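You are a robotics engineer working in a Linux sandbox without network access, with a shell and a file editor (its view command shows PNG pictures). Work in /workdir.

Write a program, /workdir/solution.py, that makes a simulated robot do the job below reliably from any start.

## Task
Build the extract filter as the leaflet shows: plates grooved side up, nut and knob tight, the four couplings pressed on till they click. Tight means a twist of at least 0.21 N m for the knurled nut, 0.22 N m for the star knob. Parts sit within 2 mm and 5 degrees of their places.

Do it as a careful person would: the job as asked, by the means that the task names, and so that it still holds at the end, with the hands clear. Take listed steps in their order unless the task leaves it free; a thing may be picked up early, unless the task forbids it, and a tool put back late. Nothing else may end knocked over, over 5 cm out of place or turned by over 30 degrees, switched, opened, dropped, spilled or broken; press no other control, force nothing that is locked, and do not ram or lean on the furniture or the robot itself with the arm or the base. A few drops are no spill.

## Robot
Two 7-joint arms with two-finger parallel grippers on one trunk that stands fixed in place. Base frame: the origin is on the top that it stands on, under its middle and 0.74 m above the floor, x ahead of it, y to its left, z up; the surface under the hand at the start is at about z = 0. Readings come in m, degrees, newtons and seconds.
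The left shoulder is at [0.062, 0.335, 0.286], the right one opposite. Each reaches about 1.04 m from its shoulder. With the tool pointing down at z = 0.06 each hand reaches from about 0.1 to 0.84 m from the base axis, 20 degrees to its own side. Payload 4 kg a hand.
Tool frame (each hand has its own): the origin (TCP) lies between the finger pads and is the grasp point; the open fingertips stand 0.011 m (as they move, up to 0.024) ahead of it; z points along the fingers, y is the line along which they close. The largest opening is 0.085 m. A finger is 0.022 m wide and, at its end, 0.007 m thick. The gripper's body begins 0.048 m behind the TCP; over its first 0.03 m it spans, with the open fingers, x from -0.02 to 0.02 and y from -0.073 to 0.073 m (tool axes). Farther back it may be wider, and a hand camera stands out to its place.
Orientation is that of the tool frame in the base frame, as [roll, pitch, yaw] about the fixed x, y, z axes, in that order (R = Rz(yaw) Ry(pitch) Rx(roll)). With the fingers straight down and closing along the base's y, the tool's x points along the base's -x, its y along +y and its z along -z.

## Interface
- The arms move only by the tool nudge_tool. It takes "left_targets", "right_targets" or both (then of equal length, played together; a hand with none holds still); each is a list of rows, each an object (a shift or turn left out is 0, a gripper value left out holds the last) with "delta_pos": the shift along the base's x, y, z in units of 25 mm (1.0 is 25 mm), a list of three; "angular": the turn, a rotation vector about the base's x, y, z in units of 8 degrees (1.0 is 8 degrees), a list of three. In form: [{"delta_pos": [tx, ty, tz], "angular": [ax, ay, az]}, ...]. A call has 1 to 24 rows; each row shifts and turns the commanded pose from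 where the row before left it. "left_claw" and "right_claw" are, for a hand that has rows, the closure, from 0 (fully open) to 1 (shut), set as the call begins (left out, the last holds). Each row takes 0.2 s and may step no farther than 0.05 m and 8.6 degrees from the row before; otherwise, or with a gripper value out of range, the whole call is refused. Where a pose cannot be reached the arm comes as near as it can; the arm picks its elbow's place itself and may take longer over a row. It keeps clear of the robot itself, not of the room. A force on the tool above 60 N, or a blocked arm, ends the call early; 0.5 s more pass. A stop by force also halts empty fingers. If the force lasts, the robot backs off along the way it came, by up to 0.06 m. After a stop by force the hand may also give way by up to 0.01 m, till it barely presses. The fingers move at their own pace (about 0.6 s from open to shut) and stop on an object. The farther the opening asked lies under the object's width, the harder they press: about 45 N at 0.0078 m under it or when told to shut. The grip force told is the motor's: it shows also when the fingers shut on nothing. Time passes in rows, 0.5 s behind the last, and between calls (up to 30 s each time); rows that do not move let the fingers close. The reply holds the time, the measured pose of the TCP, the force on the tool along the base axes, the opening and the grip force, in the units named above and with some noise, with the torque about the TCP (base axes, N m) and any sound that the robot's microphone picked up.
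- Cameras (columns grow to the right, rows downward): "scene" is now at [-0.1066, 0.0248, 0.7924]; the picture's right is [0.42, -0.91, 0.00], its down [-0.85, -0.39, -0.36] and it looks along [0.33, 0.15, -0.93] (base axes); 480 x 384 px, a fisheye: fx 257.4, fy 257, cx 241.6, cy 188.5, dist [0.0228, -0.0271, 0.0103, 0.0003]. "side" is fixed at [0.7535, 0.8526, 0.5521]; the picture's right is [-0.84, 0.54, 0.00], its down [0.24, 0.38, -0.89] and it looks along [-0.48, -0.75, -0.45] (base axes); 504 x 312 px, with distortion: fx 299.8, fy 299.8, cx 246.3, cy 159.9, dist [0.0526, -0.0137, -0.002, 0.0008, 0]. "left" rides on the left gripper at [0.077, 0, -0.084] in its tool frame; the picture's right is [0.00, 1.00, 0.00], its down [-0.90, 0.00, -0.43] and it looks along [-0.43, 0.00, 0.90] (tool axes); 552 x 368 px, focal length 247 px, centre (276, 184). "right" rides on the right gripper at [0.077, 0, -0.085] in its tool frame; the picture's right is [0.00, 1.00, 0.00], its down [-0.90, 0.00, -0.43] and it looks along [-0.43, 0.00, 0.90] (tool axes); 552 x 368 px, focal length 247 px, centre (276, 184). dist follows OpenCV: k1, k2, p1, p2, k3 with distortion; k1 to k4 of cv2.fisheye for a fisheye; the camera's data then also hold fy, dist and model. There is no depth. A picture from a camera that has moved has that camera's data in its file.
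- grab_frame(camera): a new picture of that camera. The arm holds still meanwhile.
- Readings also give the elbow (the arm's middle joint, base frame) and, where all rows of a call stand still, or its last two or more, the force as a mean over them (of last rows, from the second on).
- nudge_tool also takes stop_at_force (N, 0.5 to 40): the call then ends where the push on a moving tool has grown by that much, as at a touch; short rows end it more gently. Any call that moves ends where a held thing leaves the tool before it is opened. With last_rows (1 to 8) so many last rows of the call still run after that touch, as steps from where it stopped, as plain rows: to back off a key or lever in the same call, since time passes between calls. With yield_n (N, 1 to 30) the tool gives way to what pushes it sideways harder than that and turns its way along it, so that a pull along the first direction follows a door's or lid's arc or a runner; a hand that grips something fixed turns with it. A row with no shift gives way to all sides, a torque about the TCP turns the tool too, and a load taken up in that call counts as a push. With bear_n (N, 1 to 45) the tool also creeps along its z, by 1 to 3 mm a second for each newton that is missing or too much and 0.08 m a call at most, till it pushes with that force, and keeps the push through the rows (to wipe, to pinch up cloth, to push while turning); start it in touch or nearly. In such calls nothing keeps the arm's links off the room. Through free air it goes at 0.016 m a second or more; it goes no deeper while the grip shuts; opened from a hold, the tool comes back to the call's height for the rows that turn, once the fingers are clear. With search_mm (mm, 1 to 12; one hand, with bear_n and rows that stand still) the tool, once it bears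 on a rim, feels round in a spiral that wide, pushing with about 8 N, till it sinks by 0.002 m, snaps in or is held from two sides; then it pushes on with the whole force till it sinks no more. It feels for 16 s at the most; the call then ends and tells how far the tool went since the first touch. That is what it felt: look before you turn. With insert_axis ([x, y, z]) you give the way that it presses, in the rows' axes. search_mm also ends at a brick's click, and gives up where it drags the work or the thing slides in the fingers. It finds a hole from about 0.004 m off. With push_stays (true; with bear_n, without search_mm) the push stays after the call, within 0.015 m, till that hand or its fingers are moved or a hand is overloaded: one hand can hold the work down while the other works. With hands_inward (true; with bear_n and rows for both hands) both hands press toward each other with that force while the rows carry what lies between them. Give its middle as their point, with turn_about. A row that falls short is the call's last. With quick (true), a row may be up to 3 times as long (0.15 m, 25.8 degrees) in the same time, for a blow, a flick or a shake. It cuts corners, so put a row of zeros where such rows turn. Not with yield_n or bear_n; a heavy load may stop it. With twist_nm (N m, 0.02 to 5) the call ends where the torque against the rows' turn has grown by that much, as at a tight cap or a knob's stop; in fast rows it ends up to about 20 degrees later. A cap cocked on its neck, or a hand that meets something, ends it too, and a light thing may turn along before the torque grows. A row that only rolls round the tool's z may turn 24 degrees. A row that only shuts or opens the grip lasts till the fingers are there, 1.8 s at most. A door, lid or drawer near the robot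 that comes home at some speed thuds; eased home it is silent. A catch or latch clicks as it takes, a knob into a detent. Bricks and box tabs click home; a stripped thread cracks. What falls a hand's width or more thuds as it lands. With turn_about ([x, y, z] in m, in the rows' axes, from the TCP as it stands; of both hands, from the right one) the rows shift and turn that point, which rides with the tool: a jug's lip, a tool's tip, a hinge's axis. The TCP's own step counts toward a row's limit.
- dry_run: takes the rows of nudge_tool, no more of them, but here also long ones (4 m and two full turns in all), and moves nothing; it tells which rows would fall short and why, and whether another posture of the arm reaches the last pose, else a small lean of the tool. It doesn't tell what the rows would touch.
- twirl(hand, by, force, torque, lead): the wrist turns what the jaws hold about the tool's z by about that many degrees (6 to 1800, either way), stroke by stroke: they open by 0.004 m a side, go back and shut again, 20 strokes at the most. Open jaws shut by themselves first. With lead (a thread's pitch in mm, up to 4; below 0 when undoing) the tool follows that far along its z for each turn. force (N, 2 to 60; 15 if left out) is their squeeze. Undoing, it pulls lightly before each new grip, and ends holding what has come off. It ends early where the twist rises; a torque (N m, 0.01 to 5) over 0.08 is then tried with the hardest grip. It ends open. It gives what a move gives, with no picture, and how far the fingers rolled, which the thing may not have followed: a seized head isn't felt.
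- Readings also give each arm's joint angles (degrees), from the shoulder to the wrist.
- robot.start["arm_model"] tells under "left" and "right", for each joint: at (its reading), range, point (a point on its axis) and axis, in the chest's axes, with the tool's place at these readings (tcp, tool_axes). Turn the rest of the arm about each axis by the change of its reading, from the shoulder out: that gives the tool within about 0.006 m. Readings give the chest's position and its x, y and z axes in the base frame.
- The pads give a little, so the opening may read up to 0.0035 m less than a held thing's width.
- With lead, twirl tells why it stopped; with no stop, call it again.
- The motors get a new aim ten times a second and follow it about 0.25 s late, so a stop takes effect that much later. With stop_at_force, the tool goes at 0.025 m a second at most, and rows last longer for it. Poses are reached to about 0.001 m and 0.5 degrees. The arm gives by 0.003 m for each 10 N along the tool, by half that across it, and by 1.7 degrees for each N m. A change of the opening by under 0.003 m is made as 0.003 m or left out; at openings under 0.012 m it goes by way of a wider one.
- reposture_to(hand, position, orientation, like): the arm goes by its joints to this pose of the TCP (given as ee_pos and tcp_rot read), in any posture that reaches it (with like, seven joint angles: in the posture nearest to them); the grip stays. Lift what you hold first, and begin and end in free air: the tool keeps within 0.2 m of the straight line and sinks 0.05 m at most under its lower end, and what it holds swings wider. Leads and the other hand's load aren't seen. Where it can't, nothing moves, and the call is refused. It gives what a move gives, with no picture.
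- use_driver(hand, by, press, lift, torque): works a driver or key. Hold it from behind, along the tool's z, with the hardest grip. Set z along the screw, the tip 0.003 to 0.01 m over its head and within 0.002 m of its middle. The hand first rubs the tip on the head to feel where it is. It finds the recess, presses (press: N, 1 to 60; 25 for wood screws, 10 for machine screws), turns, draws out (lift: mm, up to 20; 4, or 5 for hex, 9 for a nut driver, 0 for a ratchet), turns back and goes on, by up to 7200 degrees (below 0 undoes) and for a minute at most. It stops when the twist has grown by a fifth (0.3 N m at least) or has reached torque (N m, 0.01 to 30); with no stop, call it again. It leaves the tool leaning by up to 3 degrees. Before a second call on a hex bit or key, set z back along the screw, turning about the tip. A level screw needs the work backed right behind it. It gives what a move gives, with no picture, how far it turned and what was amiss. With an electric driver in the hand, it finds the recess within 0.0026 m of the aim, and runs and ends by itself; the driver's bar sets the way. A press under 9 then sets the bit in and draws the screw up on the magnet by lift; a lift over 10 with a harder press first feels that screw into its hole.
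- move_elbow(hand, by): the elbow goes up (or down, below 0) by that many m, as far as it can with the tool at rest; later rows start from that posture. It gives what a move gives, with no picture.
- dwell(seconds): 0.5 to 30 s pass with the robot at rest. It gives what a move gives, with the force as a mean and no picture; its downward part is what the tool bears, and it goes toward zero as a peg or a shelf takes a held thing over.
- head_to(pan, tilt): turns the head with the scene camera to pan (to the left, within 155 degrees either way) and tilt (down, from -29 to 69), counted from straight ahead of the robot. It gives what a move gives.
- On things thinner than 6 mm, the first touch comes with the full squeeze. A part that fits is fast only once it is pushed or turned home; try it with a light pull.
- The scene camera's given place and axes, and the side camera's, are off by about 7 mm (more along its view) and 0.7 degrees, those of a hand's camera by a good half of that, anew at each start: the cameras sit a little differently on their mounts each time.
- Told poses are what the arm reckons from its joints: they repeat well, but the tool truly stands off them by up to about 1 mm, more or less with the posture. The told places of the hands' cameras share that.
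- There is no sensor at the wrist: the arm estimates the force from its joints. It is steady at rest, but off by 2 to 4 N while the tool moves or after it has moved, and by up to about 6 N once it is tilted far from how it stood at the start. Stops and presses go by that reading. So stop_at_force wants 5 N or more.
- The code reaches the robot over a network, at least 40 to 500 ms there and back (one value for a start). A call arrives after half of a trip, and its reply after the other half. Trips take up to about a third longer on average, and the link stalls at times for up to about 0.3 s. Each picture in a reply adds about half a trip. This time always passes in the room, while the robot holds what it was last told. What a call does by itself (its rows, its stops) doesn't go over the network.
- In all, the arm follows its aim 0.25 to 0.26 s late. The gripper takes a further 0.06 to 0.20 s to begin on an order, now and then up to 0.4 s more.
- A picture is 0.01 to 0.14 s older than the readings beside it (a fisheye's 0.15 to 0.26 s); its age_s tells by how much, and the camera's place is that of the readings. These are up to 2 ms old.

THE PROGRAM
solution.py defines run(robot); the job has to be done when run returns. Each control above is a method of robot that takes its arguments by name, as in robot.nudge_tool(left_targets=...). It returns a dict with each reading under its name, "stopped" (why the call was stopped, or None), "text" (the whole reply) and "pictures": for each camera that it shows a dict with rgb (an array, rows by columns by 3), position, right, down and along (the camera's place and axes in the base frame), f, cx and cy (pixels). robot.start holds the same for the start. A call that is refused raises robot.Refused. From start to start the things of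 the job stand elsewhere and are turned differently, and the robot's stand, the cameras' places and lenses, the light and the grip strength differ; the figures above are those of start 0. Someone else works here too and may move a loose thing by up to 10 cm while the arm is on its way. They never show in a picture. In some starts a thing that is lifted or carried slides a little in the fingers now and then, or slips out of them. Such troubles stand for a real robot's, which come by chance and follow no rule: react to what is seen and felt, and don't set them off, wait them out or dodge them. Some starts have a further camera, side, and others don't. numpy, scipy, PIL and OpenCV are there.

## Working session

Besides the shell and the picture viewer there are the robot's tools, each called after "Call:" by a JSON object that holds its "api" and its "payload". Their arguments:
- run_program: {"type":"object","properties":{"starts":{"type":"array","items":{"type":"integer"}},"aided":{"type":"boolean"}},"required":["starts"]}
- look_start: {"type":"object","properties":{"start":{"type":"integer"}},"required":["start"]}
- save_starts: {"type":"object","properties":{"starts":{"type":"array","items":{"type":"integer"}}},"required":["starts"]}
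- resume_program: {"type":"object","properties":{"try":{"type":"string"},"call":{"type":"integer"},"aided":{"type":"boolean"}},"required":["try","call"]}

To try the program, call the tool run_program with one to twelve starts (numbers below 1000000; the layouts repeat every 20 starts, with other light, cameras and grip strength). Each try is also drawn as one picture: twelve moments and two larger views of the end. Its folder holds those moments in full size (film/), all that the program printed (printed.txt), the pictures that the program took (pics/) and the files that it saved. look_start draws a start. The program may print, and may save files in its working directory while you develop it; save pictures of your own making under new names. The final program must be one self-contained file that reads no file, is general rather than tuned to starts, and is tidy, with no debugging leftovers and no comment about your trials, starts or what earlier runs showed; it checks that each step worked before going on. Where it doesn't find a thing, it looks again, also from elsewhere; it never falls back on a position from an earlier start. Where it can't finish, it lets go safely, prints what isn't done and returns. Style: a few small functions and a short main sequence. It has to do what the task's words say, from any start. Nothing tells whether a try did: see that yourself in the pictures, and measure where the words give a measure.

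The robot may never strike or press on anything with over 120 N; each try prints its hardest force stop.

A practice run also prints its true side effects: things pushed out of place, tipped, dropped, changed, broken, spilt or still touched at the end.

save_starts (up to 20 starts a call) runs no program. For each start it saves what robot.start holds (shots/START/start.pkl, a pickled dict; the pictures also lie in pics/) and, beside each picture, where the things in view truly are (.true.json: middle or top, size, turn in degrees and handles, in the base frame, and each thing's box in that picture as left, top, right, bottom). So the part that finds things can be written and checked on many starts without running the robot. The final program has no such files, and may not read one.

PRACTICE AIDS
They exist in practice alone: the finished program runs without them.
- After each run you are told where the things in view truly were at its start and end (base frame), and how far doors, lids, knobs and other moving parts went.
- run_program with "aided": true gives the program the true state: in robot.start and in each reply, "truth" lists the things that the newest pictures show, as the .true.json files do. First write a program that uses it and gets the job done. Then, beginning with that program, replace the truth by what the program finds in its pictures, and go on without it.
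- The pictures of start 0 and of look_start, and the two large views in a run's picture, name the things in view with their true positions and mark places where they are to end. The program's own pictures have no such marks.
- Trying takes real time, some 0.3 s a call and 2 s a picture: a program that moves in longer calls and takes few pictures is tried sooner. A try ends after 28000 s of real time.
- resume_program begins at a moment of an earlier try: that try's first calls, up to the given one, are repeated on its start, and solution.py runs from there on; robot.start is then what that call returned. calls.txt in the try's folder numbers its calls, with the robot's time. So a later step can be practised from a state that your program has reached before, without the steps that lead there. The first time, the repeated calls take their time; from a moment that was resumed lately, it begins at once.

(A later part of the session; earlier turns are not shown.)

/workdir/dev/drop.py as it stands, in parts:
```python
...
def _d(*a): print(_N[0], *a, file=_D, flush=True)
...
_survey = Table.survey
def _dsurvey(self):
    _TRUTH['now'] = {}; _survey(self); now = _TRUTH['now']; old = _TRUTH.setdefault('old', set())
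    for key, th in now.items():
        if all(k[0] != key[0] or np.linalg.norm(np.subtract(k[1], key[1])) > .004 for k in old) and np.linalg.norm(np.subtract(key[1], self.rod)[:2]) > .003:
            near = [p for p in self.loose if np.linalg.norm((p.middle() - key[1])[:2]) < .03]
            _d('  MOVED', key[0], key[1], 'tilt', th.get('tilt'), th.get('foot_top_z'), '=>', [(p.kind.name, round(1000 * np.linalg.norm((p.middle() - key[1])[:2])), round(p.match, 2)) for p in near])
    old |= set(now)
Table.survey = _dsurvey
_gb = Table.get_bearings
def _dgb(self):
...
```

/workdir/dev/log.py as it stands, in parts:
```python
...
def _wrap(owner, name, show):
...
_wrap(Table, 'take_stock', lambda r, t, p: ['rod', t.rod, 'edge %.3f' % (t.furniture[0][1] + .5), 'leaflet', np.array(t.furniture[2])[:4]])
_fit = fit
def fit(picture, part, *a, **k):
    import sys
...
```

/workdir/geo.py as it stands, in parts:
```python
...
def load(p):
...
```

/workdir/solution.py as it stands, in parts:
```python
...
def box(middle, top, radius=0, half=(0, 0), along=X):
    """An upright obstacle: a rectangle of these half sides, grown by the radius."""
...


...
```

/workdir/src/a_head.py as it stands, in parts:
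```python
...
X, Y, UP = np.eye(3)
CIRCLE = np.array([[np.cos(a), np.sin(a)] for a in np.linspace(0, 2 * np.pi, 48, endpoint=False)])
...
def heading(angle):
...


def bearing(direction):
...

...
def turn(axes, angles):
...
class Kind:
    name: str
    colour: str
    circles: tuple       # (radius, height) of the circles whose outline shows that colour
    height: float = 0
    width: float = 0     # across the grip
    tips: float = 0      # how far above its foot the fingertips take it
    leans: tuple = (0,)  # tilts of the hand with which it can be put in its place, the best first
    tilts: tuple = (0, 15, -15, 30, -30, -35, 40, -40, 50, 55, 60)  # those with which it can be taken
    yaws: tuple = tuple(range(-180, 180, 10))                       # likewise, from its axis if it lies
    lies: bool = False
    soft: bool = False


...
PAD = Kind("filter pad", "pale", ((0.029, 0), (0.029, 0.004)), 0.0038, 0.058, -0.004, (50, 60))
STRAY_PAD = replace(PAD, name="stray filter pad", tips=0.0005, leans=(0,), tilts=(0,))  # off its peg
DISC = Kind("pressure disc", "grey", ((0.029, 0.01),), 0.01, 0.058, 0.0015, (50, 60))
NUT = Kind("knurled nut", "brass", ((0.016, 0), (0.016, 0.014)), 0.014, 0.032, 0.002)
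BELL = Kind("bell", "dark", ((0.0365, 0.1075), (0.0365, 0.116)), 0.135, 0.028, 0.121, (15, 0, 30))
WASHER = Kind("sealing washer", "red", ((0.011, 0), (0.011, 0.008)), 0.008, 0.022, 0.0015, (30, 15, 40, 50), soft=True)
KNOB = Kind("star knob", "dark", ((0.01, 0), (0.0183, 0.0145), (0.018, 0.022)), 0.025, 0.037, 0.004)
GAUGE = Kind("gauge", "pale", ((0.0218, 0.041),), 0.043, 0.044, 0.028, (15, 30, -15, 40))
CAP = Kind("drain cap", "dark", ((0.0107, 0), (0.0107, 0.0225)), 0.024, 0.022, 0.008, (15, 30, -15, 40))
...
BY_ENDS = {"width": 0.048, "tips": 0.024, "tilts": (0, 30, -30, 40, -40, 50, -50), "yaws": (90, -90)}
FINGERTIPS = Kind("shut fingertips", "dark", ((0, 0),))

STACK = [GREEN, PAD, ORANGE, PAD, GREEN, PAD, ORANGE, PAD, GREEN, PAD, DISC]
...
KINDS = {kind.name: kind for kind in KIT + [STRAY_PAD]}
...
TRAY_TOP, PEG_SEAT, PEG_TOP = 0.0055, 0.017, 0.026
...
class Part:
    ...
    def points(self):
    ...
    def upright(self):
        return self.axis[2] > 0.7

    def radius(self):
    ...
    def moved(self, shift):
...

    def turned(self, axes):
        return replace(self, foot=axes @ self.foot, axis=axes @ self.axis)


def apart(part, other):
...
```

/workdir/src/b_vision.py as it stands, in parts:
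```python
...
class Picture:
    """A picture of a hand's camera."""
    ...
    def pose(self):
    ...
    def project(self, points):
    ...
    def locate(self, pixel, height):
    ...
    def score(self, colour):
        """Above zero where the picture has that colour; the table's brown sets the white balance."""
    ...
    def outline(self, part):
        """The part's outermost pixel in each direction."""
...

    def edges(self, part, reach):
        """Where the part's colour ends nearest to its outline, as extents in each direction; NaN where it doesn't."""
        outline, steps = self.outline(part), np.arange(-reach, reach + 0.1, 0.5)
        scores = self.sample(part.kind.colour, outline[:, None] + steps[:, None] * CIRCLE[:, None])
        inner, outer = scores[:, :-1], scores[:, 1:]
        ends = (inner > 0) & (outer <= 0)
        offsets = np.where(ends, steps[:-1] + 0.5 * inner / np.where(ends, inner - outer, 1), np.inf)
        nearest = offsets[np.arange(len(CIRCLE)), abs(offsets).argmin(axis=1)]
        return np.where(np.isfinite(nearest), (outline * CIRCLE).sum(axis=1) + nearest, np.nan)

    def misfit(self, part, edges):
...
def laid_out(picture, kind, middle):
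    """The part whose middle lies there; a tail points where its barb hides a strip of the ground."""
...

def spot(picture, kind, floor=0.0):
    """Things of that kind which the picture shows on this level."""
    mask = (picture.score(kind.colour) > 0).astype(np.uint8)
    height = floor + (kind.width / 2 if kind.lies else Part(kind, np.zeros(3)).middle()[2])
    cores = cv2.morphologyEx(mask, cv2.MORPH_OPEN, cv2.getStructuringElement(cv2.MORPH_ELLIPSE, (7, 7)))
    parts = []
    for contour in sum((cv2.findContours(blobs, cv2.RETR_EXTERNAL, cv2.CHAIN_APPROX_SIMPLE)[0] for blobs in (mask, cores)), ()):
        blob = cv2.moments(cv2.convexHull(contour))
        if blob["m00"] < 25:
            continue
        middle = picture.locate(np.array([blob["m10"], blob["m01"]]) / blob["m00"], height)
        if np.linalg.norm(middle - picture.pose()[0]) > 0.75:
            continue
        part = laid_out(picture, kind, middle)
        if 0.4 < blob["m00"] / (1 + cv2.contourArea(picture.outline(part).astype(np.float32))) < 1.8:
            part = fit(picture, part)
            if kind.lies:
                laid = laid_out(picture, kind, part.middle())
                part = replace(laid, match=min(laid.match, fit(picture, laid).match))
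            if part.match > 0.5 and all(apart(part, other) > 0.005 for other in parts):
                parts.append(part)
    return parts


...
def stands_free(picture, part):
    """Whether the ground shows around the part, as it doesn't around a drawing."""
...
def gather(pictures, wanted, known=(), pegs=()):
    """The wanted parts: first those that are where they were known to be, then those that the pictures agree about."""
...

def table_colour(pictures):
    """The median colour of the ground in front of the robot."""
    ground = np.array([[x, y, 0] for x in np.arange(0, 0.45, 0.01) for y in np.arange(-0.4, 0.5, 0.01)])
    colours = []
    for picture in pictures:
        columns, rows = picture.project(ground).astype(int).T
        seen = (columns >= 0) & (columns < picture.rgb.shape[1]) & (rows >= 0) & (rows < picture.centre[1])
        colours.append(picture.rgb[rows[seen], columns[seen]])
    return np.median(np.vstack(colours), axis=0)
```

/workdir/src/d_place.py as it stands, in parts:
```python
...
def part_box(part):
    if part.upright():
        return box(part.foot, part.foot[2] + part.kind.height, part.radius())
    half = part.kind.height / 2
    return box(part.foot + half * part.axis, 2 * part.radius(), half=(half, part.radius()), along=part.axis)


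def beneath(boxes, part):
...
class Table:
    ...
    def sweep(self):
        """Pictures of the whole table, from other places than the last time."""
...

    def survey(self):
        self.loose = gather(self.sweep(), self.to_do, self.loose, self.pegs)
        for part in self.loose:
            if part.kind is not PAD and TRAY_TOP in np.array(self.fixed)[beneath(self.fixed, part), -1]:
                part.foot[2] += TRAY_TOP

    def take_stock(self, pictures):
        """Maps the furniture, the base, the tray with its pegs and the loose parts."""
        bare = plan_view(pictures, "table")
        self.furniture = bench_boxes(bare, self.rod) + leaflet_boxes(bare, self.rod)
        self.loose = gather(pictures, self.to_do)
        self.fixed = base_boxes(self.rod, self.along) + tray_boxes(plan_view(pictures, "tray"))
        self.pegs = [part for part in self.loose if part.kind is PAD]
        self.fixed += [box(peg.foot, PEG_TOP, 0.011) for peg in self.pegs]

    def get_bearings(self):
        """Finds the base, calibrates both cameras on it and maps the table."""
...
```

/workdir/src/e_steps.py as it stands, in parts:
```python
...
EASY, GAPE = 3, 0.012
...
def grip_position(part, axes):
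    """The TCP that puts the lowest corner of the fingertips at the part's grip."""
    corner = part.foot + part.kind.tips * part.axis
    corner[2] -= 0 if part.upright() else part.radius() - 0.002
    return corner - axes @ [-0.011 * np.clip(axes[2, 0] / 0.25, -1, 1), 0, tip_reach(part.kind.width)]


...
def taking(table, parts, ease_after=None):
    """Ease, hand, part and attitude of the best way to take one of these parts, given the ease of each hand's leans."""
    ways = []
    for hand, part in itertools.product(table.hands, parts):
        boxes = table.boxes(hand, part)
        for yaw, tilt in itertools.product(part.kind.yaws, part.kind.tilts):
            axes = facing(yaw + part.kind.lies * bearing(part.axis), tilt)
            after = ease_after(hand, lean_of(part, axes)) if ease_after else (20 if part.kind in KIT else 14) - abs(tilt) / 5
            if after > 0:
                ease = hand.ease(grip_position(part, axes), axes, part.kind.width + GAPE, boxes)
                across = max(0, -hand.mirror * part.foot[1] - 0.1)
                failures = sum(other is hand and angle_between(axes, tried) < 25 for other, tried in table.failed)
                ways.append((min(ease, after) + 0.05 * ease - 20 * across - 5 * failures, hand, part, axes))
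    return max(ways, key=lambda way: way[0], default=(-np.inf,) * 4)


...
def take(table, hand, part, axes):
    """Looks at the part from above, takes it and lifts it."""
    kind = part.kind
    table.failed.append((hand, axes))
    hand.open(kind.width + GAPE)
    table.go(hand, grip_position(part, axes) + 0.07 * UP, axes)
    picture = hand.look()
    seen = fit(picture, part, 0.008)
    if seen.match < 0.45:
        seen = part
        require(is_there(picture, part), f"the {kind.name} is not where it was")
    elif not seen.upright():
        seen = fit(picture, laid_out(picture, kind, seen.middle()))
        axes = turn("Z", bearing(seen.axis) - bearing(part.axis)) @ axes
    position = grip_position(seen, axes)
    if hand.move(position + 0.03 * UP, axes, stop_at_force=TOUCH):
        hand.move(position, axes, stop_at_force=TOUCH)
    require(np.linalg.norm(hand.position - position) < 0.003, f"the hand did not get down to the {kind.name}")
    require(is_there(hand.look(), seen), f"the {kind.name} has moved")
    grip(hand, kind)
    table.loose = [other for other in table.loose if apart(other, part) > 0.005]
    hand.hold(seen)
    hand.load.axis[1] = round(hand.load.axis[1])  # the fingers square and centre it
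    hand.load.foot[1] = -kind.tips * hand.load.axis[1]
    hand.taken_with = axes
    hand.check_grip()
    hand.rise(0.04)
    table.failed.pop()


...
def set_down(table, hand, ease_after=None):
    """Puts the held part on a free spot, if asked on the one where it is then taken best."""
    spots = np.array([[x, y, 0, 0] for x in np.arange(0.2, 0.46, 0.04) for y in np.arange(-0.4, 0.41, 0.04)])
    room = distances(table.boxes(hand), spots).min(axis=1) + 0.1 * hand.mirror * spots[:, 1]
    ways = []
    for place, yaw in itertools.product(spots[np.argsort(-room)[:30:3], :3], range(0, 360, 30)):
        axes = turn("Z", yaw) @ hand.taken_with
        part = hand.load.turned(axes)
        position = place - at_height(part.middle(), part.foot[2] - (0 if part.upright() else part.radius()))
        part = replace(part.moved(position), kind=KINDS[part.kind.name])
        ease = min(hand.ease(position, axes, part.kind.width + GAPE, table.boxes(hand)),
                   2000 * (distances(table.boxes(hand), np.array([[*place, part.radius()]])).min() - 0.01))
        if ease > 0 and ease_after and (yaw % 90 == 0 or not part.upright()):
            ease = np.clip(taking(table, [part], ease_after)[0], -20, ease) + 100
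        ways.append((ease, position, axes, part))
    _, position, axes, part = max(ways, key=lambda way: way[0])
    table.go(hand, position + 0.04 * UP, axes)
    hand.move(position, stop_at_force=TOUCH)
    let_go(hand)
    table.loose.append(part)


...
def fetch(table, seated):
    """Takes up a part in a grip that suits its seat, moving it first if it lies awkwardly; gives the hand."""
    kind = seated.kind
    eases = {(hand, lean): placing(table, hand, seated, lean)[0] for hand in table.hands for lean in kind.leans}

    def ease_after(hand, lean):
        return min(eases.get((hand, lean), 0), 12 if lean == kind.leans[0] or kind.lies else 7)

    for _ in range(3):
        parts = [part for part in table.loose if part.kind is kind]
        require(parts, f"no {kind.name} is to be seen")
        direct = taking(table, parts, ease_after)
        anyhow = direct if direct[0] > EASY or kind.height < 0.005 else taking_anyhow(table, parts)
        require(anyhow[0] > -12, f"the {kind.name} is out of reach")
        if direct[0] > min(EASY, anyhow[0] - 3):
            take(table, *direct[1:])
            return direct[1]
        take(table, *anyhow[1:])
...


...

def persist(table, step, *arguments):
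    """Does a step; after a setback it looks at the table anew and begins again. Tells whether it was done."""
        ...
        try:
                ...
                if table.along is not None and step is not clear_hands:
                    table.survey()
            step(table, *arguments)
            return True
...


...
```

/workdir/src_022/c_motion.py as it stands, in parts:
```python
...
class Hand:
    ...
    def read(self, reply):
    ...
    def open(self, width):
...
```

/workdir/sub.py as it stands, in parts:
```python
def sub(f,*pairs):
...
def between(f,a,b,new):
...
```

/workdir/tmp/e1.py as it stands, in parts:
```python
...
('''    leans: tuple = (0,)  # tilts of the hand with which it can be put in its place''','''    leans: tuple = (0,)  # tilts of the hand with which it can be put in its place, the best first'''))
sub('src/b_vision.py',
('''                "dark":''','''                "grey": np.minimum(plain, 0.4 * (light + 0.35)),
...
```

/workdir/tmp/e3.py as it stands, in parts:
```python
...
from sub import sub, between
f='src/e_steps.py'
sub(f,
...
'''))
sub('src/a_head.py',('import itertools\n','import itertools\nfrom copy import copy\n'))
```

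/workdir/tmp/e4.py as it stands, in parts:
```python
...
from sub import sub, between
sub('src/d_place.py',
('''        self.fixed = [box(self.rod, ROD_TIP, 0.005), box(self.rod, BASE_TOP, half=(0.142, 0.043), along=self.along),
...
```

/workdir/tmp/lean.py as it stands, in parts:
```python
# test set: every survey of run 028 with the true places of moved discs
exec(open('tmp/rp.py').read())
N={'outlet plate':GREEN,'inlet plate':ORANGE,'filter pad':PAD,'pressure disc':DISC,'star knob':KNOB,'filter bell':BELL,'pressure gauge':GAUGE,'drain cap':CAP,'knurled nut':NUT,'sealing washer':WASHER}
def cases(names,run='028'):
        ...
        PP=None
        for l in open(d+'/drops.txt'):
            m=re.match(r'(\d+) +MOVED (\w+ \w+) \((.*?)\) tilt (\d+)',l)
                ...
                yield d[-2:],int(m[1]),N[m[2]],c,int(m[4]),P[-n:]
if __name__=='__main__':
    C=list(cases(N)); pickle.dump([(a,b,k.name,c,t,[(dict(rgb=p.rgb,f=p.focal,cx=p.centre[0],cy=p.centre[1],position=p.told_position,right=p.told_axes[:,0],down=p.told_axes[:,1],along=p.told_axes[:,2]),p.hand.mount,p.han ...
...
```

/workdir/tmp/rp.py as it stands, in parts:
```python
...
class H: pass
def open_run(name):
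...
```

View /workdir/tmp/m.png

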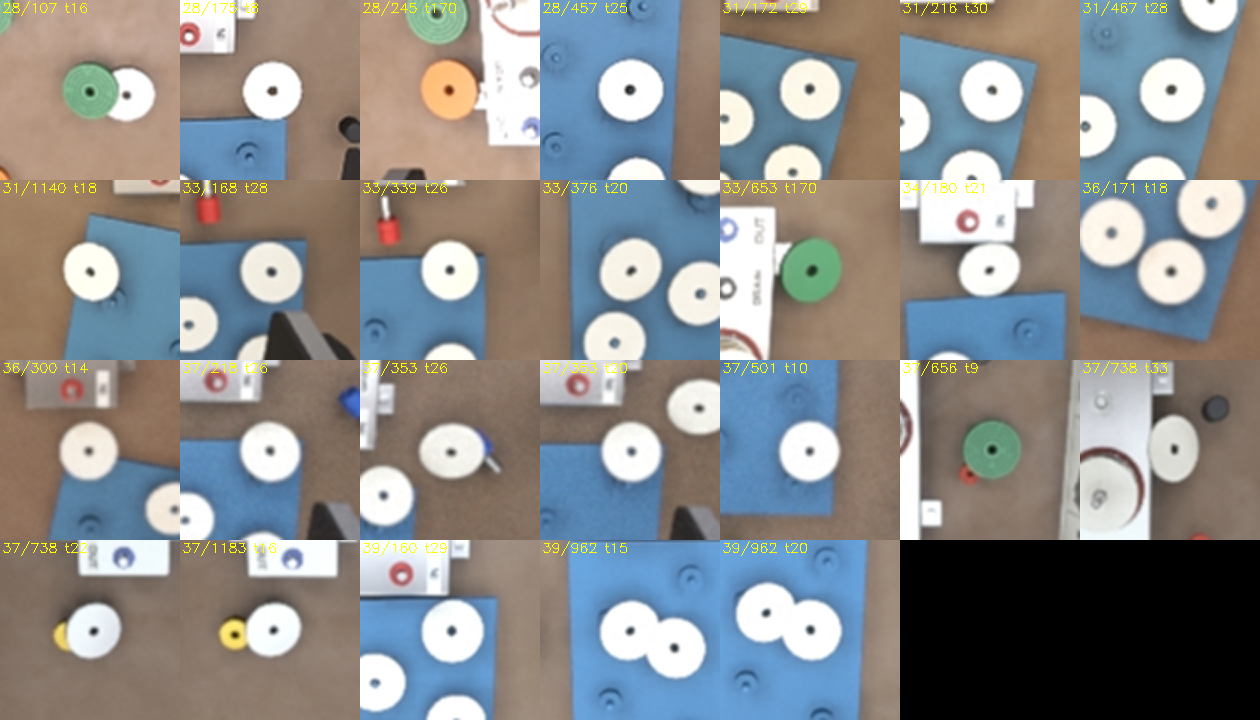

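```bash
cd /workdir; cat > tmp/fall.py <<'E'
exec(open('tmp/rp.py').read())
rows=[]
for name in ('gauge','drain cap','star knob','bell'):
    tiles=[]
    for d in sorted(glob.glob('runs/028_start*')):
        l=[l for l in open(d+'/drops.txt') if 'DROP '+name in l][0]; n=int(l.split()[0]); c=np.array(l.split('[')[1].split(']')[0].split(),float); h=c[2]; c[2]=.01
        PP,log=open_run(d[5:]); P=[PP[k] for k in [k for k in sorted(PP) if k>n][:6]]
        p=min(P,key=lambda p:np.linalg.norm(p.project(c)-p.centre)); u,v=p.project(c).astype(int); s=150 if name=='bell' else 100
        im=cv2.resize(cv2.getRectSubPix(p.rgb,(s,s),(int(u),int(v))),(190,190),interpolation=cv2.INTER_CUBIC)[:,:,::-1].copy(); cv2.putText(im,'%s h%.2f'%(d[-2:],h),(2,12),0,.45,(0,255,255)); tiles.append(im)
    rows.append(np.hstack(tiles))
cv2.imwrite('tmp/m.png',np.vstack(rows))
E
python3 tmp/fall.py
```

```text
Traceback (most recent call last):
  File "/workdir/tmp/fall.py", line 6, in <module>
    l=[l for l in open(d+'/drops.txt') if 'DROP '+name in l][0]; n=int(l.split()[0]); c=np.array(l.split('[')[1].split(']')[0].split(),float); h=c[2]; c[2]=.01
      ~~~~~~~~~~~~~~~~~~~~~~~~~~~~~~~~~~~~~~~~~~~~~~~~~~~~~~^^^
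IndexError: list index out of range
```

View /workdir/tmp/m.png

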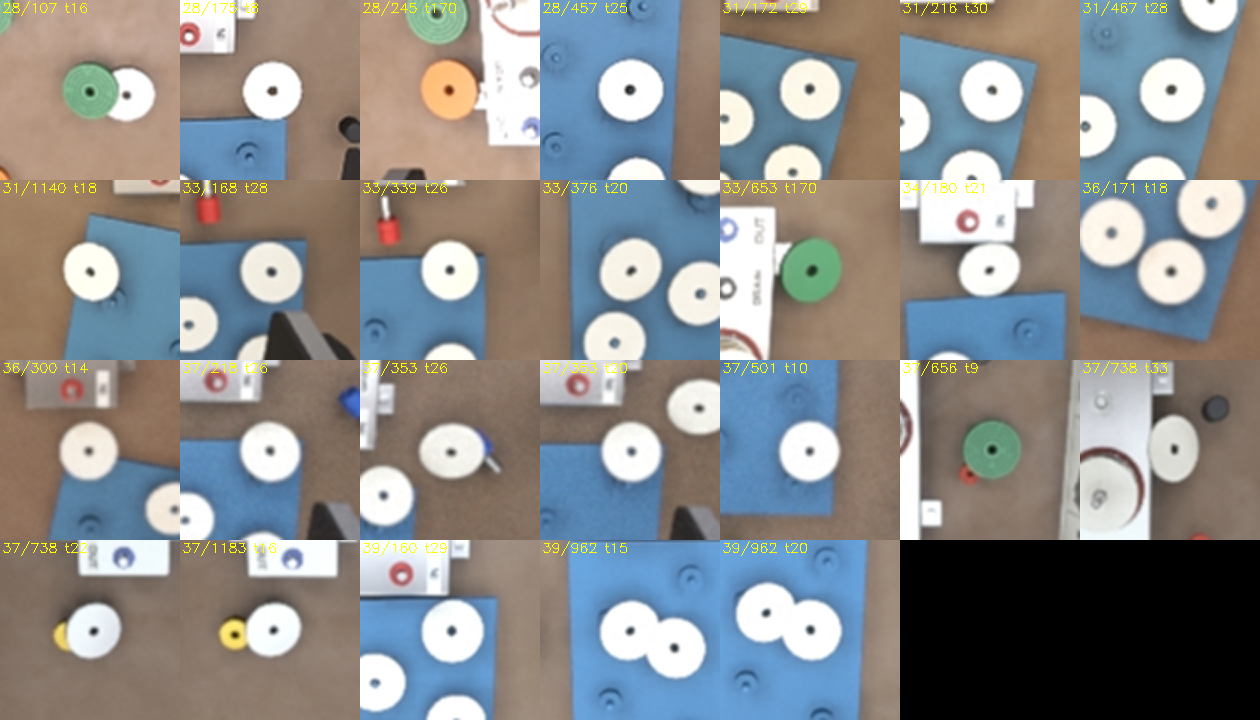

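```bash
cd /workdir; sed -i "s/        l=\[l for l in open(d+'\/drops.txt') if 'DROP '+name in l\]\[0\];/        l=([l for l in open(d+'\/drops.txt') if 'DROP '+name in l]+['100 [0.3 0 0]'])[0];/" tmp/fall.py; python3 tmp/fall.py && echo done
```

```text
done
```

View /workdir/tmp/m.png

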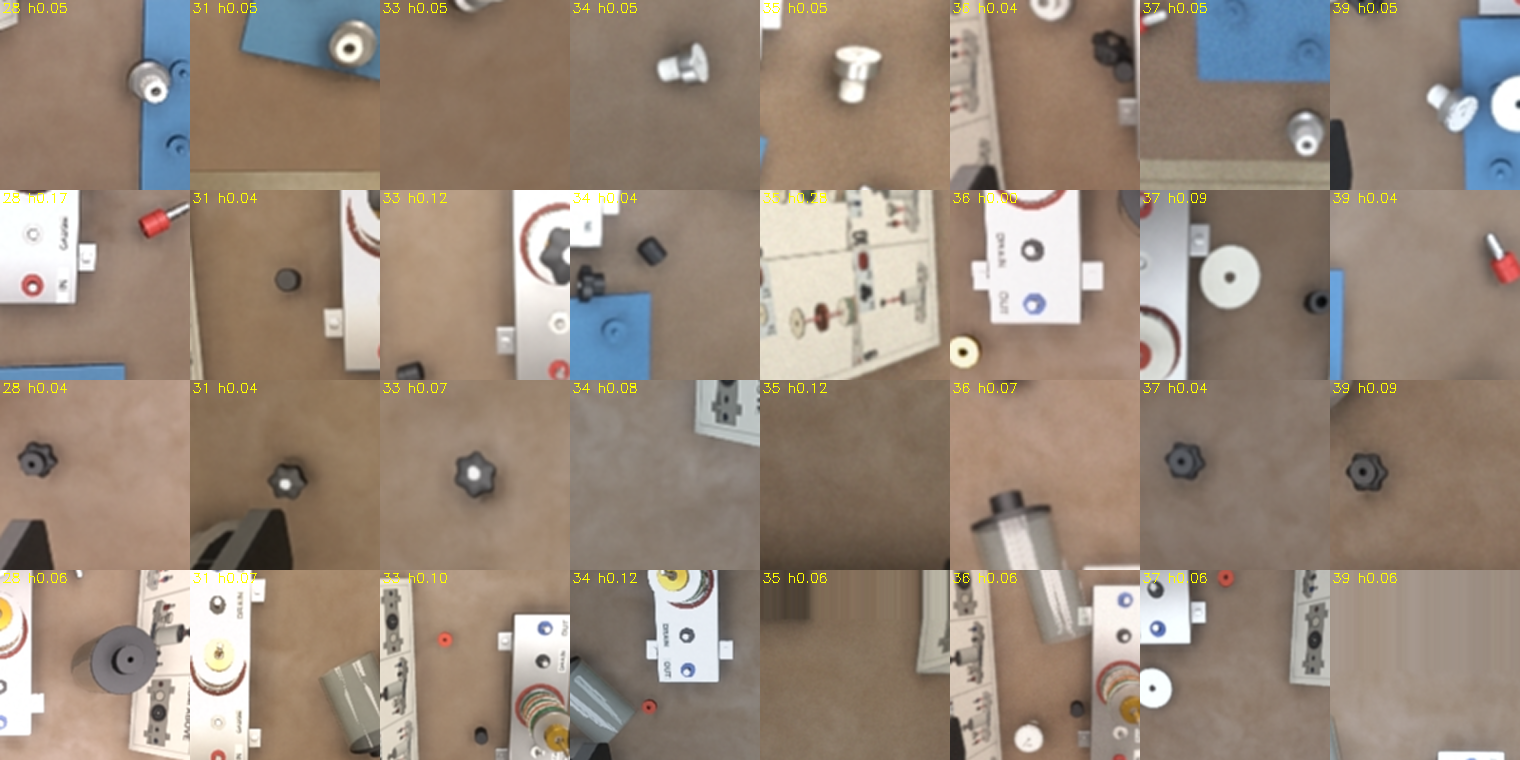

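```bash
cd /workdir; cp -r src src_028
cat > tmp/g.py <<'E'
exec(open('tmp/rp.py').read())
rows=[]
for st,c in (('34',None),('35',None),('39',None),('28',None),('31',None)):
    d='runs/028_start'+st
    l=[l for l in open(d+'/drops.txt') if 'DROP gauge' in l][0]; n=int(l.split()[0]); c=np.array(l.split('[')[1].split(']')[0].split(),float); c[2]=.015
    PP,log=open_run(d[5:]); P=[PP[k] for k in [k for k in sorted(PP) if k>n][:6]]
    P=sorted(P,key=lambda p:np.linalg.norm(p.project(c)-p.centre))[:2]; t=[]
    for p in P:
        u,v=p.project(c).astype(int); p.score('pale')
        for im in (p.rgb[:,:,::-1],np.dstack([(p.score('ground')<0)*255,(p.score('grey')>0)*255,(p.score('grey')>0)*255]).astype('u1')):
            t.append(cv2.resize(cv2.getRectSubPix(np.ascontiguousarray(im),(110,110),(int(u),int(v))),(220,220),interpolation=cv2.INTER_CUBIC))
    rows.append(np.vstack(t))
cv2.imwrite('tmp/m.png',np.hstack(rows))
E
python3 tmp/g.py; grep -h "MOVED pressure gauge" runs/028_start*/drops.txt | cut -c1-100
```

```text
1930   MOVED pressure gauge (0.342, 0.319, 0.029) tilt 180 [0.008, 0.05] => []
2208   MOVED pressure gauge (0.315, 0.419, 0.036) tilt 155 [0.004, 0.068] => [('gauge', 4, np.float6
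2251   MOVED pressure gauge (0.318, 0.421, 0.034) tilt 166 [0.006, 0.061] => [('gauge', 5, np.float6
1920   MOVED pressure gauge (0.43, 0.266, 0.018) tilt 68 [-0.015, 0.051] => []
```

View /workdir/tmp/m.png

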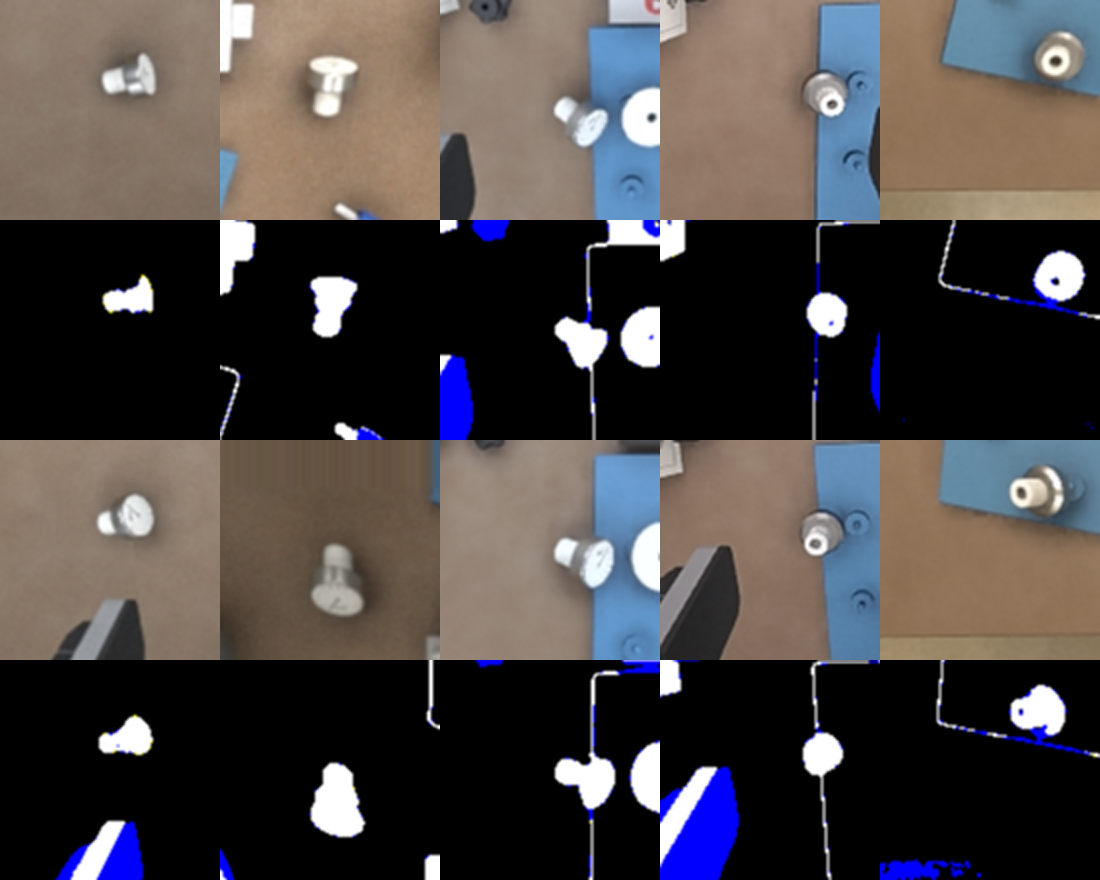

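```bash
cd /workdir; python3 - <<'E'
from sub import *
sub('src/a_head.py',('''FINGERTIPS = Kind(''','''FALLEN = {  # what shows of parts that lie anyhow, and where they are then taken
    NUT: replace(NUT, tips=0.007), WASHER: replace(WASHER, tips=0.004), KNOB: replace(KNOB, tips=0.018),
    BELL: replace(BELL, circles=BELL.circles + ((0.014, 0.135),), tips=0.128), CAP: replace(CAP, tips=0.012),
    GAUGE: replace(GAUGE, colour="grey", circles=((0.011, 0), (0.02, 0.026)) + GAUGE.circles, tips=0.034)}
FINGERTIPS = Kind('''),
('''    def turned(self, axes):
        return replace(self, foot=axes @ self.foot, axis=axes @ self.axis)
''','''    def turned(self, axes, pivot=0):
        return replace(self, foot=pivot + axes @ (self.foot - pivot), axis=axes @ self.axis)

    def bottom(self):
        return self.points()[:, 2].min()
'''))
between('src/b_vision.py','def spot(','        if 0.4 < blob','''def patches(picture, colour, height):
    """The middle, taken to be at that height, and the area in pixels of each patch of that colour."""
    mask = (picture.score(colour) > 0).astype(np.uint8)
    cores = cv2.morphologyEx(mask, cv2.MORPH_OPEN, cv2.getStructuringElement(cv2.MORPH_ELLIPSE, (7, 7)))
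    for contour in sum((cv2.findContours(blobs, cv2.RETR_EXTERNAL, cv2.CHAIN_APPROX_SIMPLE)[0] for blobs in (mask, cores)), ()):
        blob = cv2.moments(cv2.convexHull(contour))
        if blob["m00"] >= 25:
            middle = picture.locate(np.array([blob["m10"], blob["m01"]]) / blob["m00"], height)
            if np.linalg.norm(middle - picture.pose()[0]) < 0.75:
                yield middle, blob["m00"]


def spot(picture, kind, floor=0.0):
    """Things of that kind which the picture shows on this level."""
    height = floor + (kind.width / 2 if kind.lies else Part(kind, np.zeros(3)).middle()[2])
    parts = []
    for middle, area in patches(picture, kind.colour, height):
        part = laid_out(picture, kind, middle)
''')
sub('src/b_vision.py',('''0.4 < blob["m00"] / (1 + cv2.contourArea(picture.outline(part).astype(np.float32))) < 1.8''','''0.4 < area / picture.area(part) < 1.8'''),
('''    def edges(self, part, reach):''','''    def area(self, part):
        return 1 + cv2.contourArea(self.outline(part).astype(np.float32))

    def edges(self, part, reach):'''),
('''def table_colour(''','''def settle(pictures, part):
    """Shifts and turns the part till its outline agrees with all these pictures."""
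    def posed(change):
        return part.turned(Rotation.from_rotvec(0.1 * change[3:]).as_matrix(), part.middle()).moved(0.002 * change[:3])

    def misfits(change):
        trial = posed(change)
        afloat = trial.bottom() - np.clip(trial.bottom(), 0, TRAY_TOP)
        return np.concatenate([[2000 * afloat], 0.1 * change] + [np.nan_to_num(picture.misfit(trial, edges))
                                                                 for picture, edges in zip(pictures, views)])

    for reach in (10, 6, 3):
        views = [picture.edges(part, reach) for picture in pictures]
        part = posed(least_squares(misfits, np.zeros(6), loss="soft_l1", f_scale=0.5, xtol=0.01, ftol=0.01).x)
    agreement = [np.nansum(np.exp(-picture.misfit(part, picture.edges(part, 3))**2)) / len(CIRCLE) for picture in pictures]
    return replace(part, match=np.sum(np.square(agreement)))


def find_fallen(pictures, kind, others):
    """The pose that best explains a patch of the kind's colour where none of the other things is."""
    kind, parts = FALLEN.get(kind, kind), []
    axes = [UP] + [-UP, *(turn("ZY", [yaw, 75])[:, 2] for yaw in range(0, 360, 45))] * (kind in FALLEN.values())
    for picture in pictures:
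        for middle, area in patches(picture, kind.colour, min(0.015, kind.width / 2)):
            place = laid_out(picture, kind, middle)
            if (0.3 < area / picture.area(place) < 2.2 and stands_free(picture, place)
                    and all(apart(place, other) > other.radius() for other in others + parts)):
                starts = [place.turned(np.array([X, Y, axis]).T, middle) for axis in axes]
                parts.append(max((settle(pictures, start) for start in starts), key=lambda part: part.match))
    return max((part for part in parts if all(apart(part, other) > other.radius() for other in others)),
               key=lambda part: part.match, default=None)


def table_colour('''))
E
cat > tmp/ff.py <<'E'
exec(open('tmp/rp.py').read())
import time
from multiprocessing import Pool
C=pickle.load(open('tmp/cases.pkl','rb'))
def logged(st,n):
    log=open('runs/028_start%s/log.txt'%st).read(); t=log[log.index('\n%d gather'%n):].split('\n')[2:]; out=[]
    for l in t:
        m=re.match(r'   (\D+) \[(.*?)\] (-?\d+)',l)
        if not m: break
        k=KINDS[m[1]]; out.append(Part(k,np.array(m[2].split(),float),heading(int(m[3])) if k.lies else UP))
    return out
def pics(Ps):
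    P=[]
    for s,m,tc in Ps:
        h=H(); h.mount=m; h.table_colour=tc; P.append(Picture(s,h))
    return P
def one(case):
    st,n,name,c,t,Ps=case; k=KINDS[name]; P=pics(Ps); t0=time.time()
    others=[p for p in logged(st,n) if np.linalg.norm((p.middle()-c)[:2])>(.02 if k is not BELL else .1)]
    r=find_fallen(P,k,others)
    if r is None: return '%s/%d %s t%d NONE'%(st,n,name[-6:],t)
    e=(r.foot+r.axis*k.height/2-c)*1000; tt=np.degrees(np.arccos(r.axis[2])); bad=np.linalg.norm(e)>4 or abs(tt-(t if k in FALLEN else min(t,180-t)))>10
    return '%s%s/%d %s t%d>%d e%s m%.1f %ds'%('BAD ' if bad else 'ok ',st,n,name[-6:],t,tt,e.round().astype(int),r.match,time.time()-t0)
if __name__=='__main__':
    R=Pool(6).map(one,[c for c in C if any(a in c[2] for a in sys.argv[1:])],1)
    print(sum(r[:2]=='ok' for r in R),'of',len(R)); print('\n'.join(r for r in R if r[:2]!='ok')); print('matches',sorted(float(re.search(r' m(\S+)',r)[1]) for r in R if r[:2]=='ok')[:12],'secs',max(int(r.split()[-1][:-1]) for r in R if 'NONE' not in r))
E
nproc; export OMP_NUM_THREADS=1; python3 tmp/ff.py pad plate disc
```

```text
2
55 of 71
28/175 er pad t8 NONE
BAD 28/1134 e disc t0>22 e[-224  558   12] m2.1 1s
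31/551 er pad t0 NONE
BAD 31/1332 e disc t0>35 e[222 363   9] m0.3 2s
BAD 33/271 e disc t0>11 e[-2  0 -3] m0.7 0s
BAD 33/939 e disc t0>23 e[ 23 611   6] m1.7 1s
BAD 34/122  plate t0>8 e[1 0 4] m2.7 1s
34/180 er pad t21 NONE
BAD 35/974 e disc t0>15 e[1 2 2] m0.7 3s
36/300 er pad t14 NONE
36/358 er pad t0 NONE
37/353 er pad t26 NONE
37/738 er pad t33 NONE
37/2189 er pad t180 NONE
BAD 39/962 er pad t15>20 e[-46  20  -6] m0.9 0s
BAD 39/1206 e disc t0>20 e[-163  556    8] m1.3 0s
matches [0.7, 0.9, 0.9, 0.9, 0.9, 1.0, 1.0, 1.1, 1.3, 1.4, 1.5, 1.6] secs 3
```

```bash
cd /workdir; python3 - <<'E'
from sub import *
sub('src/a_head.py',('''        return self.points()[:, 2].min()
''','''        circles = self.kind.circles + ((self.kind.circles[0][0], 0),)
        return self.foot[2] + min(height * self.axis[2] - radius * np.hypot(*self.axis[:2]) for radius, height in circles)
'''))
sub('src/b_vision.py',('''    kind, parts = FALLEN.get(kind, kind), []
    axes = [UP] + [-UP, *(turn("ZY", [yaw, 75])[:, 2] for yaw in range(0, 360, 45))] * (kind in FALLEN.values())
''','''    axes = [UP] + [-UP, *(turn("ZY", [yaw, 75])[:, 2] for yaw in range(0, 360, 45))] * (kind in FALLEN)
    kind, parts = STRAY_PAD if kind is PAD else FALLEN.get(kind, kind), []
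'''))
E
export OMP_NUM_THREADS=1; sed -i 's/Pool(6)/Pool(2)/' tmp/ff.py; python3 tmp/ff.py pad plate disc; time python3 tmp/ff.py knob bell gauge nut washer
```

```text
61 of 71
BAD 28/1134 e disc t0>20 e[-224  558   13] m2.1 0s
BAD 31/1332 e disc t0>29 e[221 362  13] m0.2 0s
BAD 33/939 e disc t0>22 e[ 23 610   6] m1.7 0s
BAD 34/122  plate t0>6 e[1 0 5] m2.7 0s
BAD 34/180 er pad t21>47 e[-220 -161   16] m0.2 0s
BAD 35/974 e disc t0>16 e[1 2 4] m0.8 1s
BAD 37/738 er pad t33>22 e[ -95 -243    1] m1.8 0s
BAD 37/2189 er pad t180>6 e[-101 -273    6] m1.8 0s
BAD 39/962 er pad t15>20 e[-46  20  -6] m0.9 0s
BAD 39/1206 e disc t0>15 e[-162  556    9] m1.4 0s
matches [0.6, 0.7, 0.8, 0.9, 0.9, 0.9, 1.0, 1.0, 1.0, 1.1, 1.4, 1.4] secs 1
23 of 60
BAD 28/1209 ed nut t0>18 e[-1  0  4] m3.3 7s
BAD 28/1403 r knob t180>17 e[ 1  0 -9] m1.3 2s
BAD 28/1487 r knob t180>60 e[ 0  1 -5] m1.5 3s
BAD 31/1569 ed nut t0>167 e[1 1 3] m2.4 8s
BAD 31/1631 bell t90>87 e[-6 69  3] m0.3 6s
BAD 33/1019 ed nut t0>24 e[0 0 2] m3.2 7s
BAD 33/1120 bell t90>99 e[-1  5  2] m0.9 11s
BAD 33/1352 washer t0>22 e[0 0 5] m1.0 0s
BAD 34/798 ed nut t0>37 e[1 1 2] m3.6 12s
BAD 34/863 bell t90>114 e[ 14 -36  22] m0.2 2s
BAD 34/1115 washer t180>0 e[1 0 0] m3.5 0s
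BAD 34/1485 r knob t65>80 e[2 0 1] m0.8 3s
BAD 35/1037 ed nut t180>31 e[1 0 3] m2.0 0s
BAD 35/1326 bell t90>104 e[25 12 13] m0.9 9s
BAD 35/1808 washer t0>176 e[ 0 -1  1] m1.8 0s
BAD 35/2190 r knob t90>65 e[ 298 -496   -1] m0.7 6s
BAD 35/2499 bell t90>90 e[  2 -38 -11] m0.4 6s
BAD 35/2589 bell t90>90 e[-277  440  -18] m0.4 4s
BAD 35/2649 bell t90>106 e[-2  1 13] m0.5 11s
BAD 35/2681 bell t90>92 e[-169  -48    4] m0.4 5s
BAD 35/2799 bell t90>90 e[-16   8   0] m0.9 13s
BAD 35/2827 bell t90>89 e[ 30  66 -14] m0.4 6s
BAD 35/2868 bell t90>100 e[3 0 7] m0.9 12s
BAD 35/2899 bell t90>96 e[-357 -248  -10] m0.3 4s
BAD 35/2992 bell t90>92 e[ 7 -1  1] m0.9 9s
BAD 36/847 bell t90>90 e[ 58  49 -14] m0.9 8s
BAD 36/1082 washer t0>15 e[0 1 3] m1.2 0s
BAD 36/1409 r knob t65>109 e[140  15   5] m0.7 6s
BAD 37/1018 ed nut t0>155 e[1 0 1] m0.8 2s
BAD 37/1518 washer t0>24 e[1 2 4] m1.7 0s
BAD 37/1646 r knob t159>70 e[ 3  4 -9] m2.0 9s
BAD 39/1263 ed nut t0>16 e[-1 -1  3] m1.4 2s
BAD 39/1333 bell t90>121 e[-325  290   -1] m0.5 6s
BAD 39/1917 r knob t180>41 e[ 2 -3 -6] m2.1 13s
BAD 39/1977 r knob t66>80 e[-2  0 -5] m1.2 4s
BAD 39/2100 r knob t90>81 e[-1  2 -3] m1.4 12s
BAD 39/2168 r knob t180>56 e[ 2 -2 -7] m1.1 3s
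matches [0.7, 0.7, 0.8, 0.8, 0.8, 0.9, 0.9, 0.9, 1.0, 1.0, 1.1, 1.1] secs 20
real	3m23.318s
user	6m34.115s
sys	0m2.264s
```

```bash
cd /workdir; cp src/a_head.py tmp/a_head_fallen.py; cp src/b_vision.py tmp/b_vision_fallen.py; python3 - <<'E'
from sub import *
between('src/a_head.py','FALLEN = {','FINGERTIPS = Kind(','')
sub('src/a_head.py',('''tips=0.0005, leans=(0,), tilts=(0,))  # off its peg''','''tips=0.0005, leans=(0, 15, -15, 30), tilts=(0, 15, -15, 30))'''),
('''        return self.axis[2] > 0.7''','''        return self.axis[2] > 0.99'''),
('# likewise, from its axis if it lies','# likewise, from the way its axis points'))
between('src/b_vision.py','def find_fallen(','def table_colour(','''def find_fallen(pictures, kind, others):
    """The disc, however it leans, that best explains a patch of its colour where none of the other parts is."""
    discs = []
    for picture in pictures:
        for middle, area in patches(picture, kind.colour, 0.015):
            disc = laid_out(picture, STRAY_PAD if kind is PAD else kind, middle)
            if 0.3 < area / picture.area(disc) < 2.2 and stands_free(picture, disc):
                discs.append(settle(pictures, disc))
    return max((disc for disc in discs if disc.match > 0.5 and all(apart(disc, other) > 0.012 for other in others)),
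               key=lambda disc: disc.match, default=None)


''')
sub('src/d_place.py',('''    if part.upright():
        return box(part.foot, part.foot[2] + part.kind.height, part.radius())
    half''','''    if part.upright() or not part.kind.lies:
        return box(part.foot, 2 * part.foot[2] - part.bottom() + part.kind.height, part.radius())
    half'''))
between('src/d_place.py','    def survey(self):','    def take_stock(','''    def survey(self):
        """Finds the loose parts anew; gives the disc that is due if it has come to lean on something."""
        pictures, known, due = self.sweep(), self.loose, self.to_do[0]
        self.loose = gather(pictures, self.to_do, known, self.pegs)
        for part in self.loose:
            if part.kind is not PAD and TRAY_TOP in np.array(self.fixed)[beneath(self.fixed, part), -1]:
                part.foot[2] += TRAY_TOP
        stayed = [part for part in self.loose if any(apart(part, old) < 0.004 for old in known)]
        if due in STACK and sum(due.name in part.kind.name for part in stayed) < self.to_do.count(due):
            disc = find_fallen(pictures, due, stayed)
            if disc and not disc.upright():
                self.loose = [part for part in self.loose if part in stayed or apart(part, disc) > disc.radius()]
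                return replace(disc, kind=replace(due, yaws=(0, 20, -20, 180, 160, -160)))
        return None

''')
sub('src/e_steps.py',('''    corner[2] -= 0 if part.upright() else part.radius() - 0.002
''','''    if not part.upright():
        corner[2] = max(corner[2] - 0.009, part.bottom() + 0.002)
'''),('yaw + part.kind.lies * bearing(part.axis)','yaw + bearing(part.axis)'),
('''    elif not seen.upright():
        seen = fit''','''    elif kind.lies:
        seen = fit'''),
('''part.foot[2] - (0 if part.upright() else part.radius()))''','''part.bottom())'''),
('''if direct[0] > EASY or kind.height < 0.005 else''','''if direct[0] > EASY or kind is PAD else'''),
('''def persist(table, step, *arguments):''','''def look_again(table):
    """Looks at the table anew and lays a disc flat that has fallen askew."""
    disc = table.survey()
    if disc:
        _, hand, *way = taking(table, [disc])
        take(table, hand, *way)
        set_down(table, hand)
        table.loose.pop()
        table.survey()


def persist(table, step, *arguments):'''),
('''                    table.survey()
''','''                    look_again(table)
'''))
s=open('dev/log.py').read().replace("_fit = fit\n","_wrap(_G, 'find_fallen', lambda r, *a: [r.kind.name, r.foot, r.axis, round(r.match, 2)] if r else ['none'])\n_fit = fit\n"); open('dev/log.py','w').write(s)
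sub('dev/drop.py',("_TRUTH['now'] = {}; _survey(self);","_TRUTH['now'] = {}; res = _survey(self); res and _d('  LEANING', res.foot.round(3), round(np.degrees(np.arccos(res.axis[2]))));"),
("    old |= set(now)\n","    old |= set(now)\n    return res\n"))
E
grep -n "def set_down" -A22 src/e_steps.py
```

```text
90:def set_down(table, hand, ease_after=None):
91-    """Puts the held part on a free spot, if asked on the one where it is then taken best."""
92-    spots = np.array([[x, y, 0, 0] for x in np.arange(0.2, 0.46, 0.04) for y in np.arange(-0.4, 0.41, 0.04)])
93-    room = distances(table.boxes(hand), spots).min(axis=1) + 0.1 * hand.mirror * spots[:, 1]
94-    ways = []
95-    for place, yaw in itertools.product(spots[np.argsort(-room)[:30:3], :3], range(0, 360, 30)):
96-        axes = turn("Z", yaw) @ hand.taken_with
97-        part = hand.load.turned(axes)
98-        position = place - at_height(part.middle(), part.bottom())
99-        part = replace(part.moved(position), kind=KINDS[part.kind.name])
100-        ease = min(hand.ease(position, axes, part.kind.width + GAPE, table.boxes(hand)),
101-                   2000 * (distances(table.boxes(hand), np.array([[*place, part.radius()]])).min() - 0.01))
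102-        if ease > 0 and ease_after and (yaw % 90 == 0 or not part.upright()):
103-            ease = np.clip(taking(table, [part], ease_after)[0], -20, ease) + 100
104-        ways.append((ease, position, axes, part))
105-    _, position, axes, part = max(ways, key=lambda way: way[0])
106-    table.go(hand, position + 0.04 * UP, axes)
107-    hand.move(position, stop_at_force=TOUCH)
108-    let_go(hand)
109-    table.loose.append(part)
110-
111-
112-def taking_anyhow(table, parts):
```

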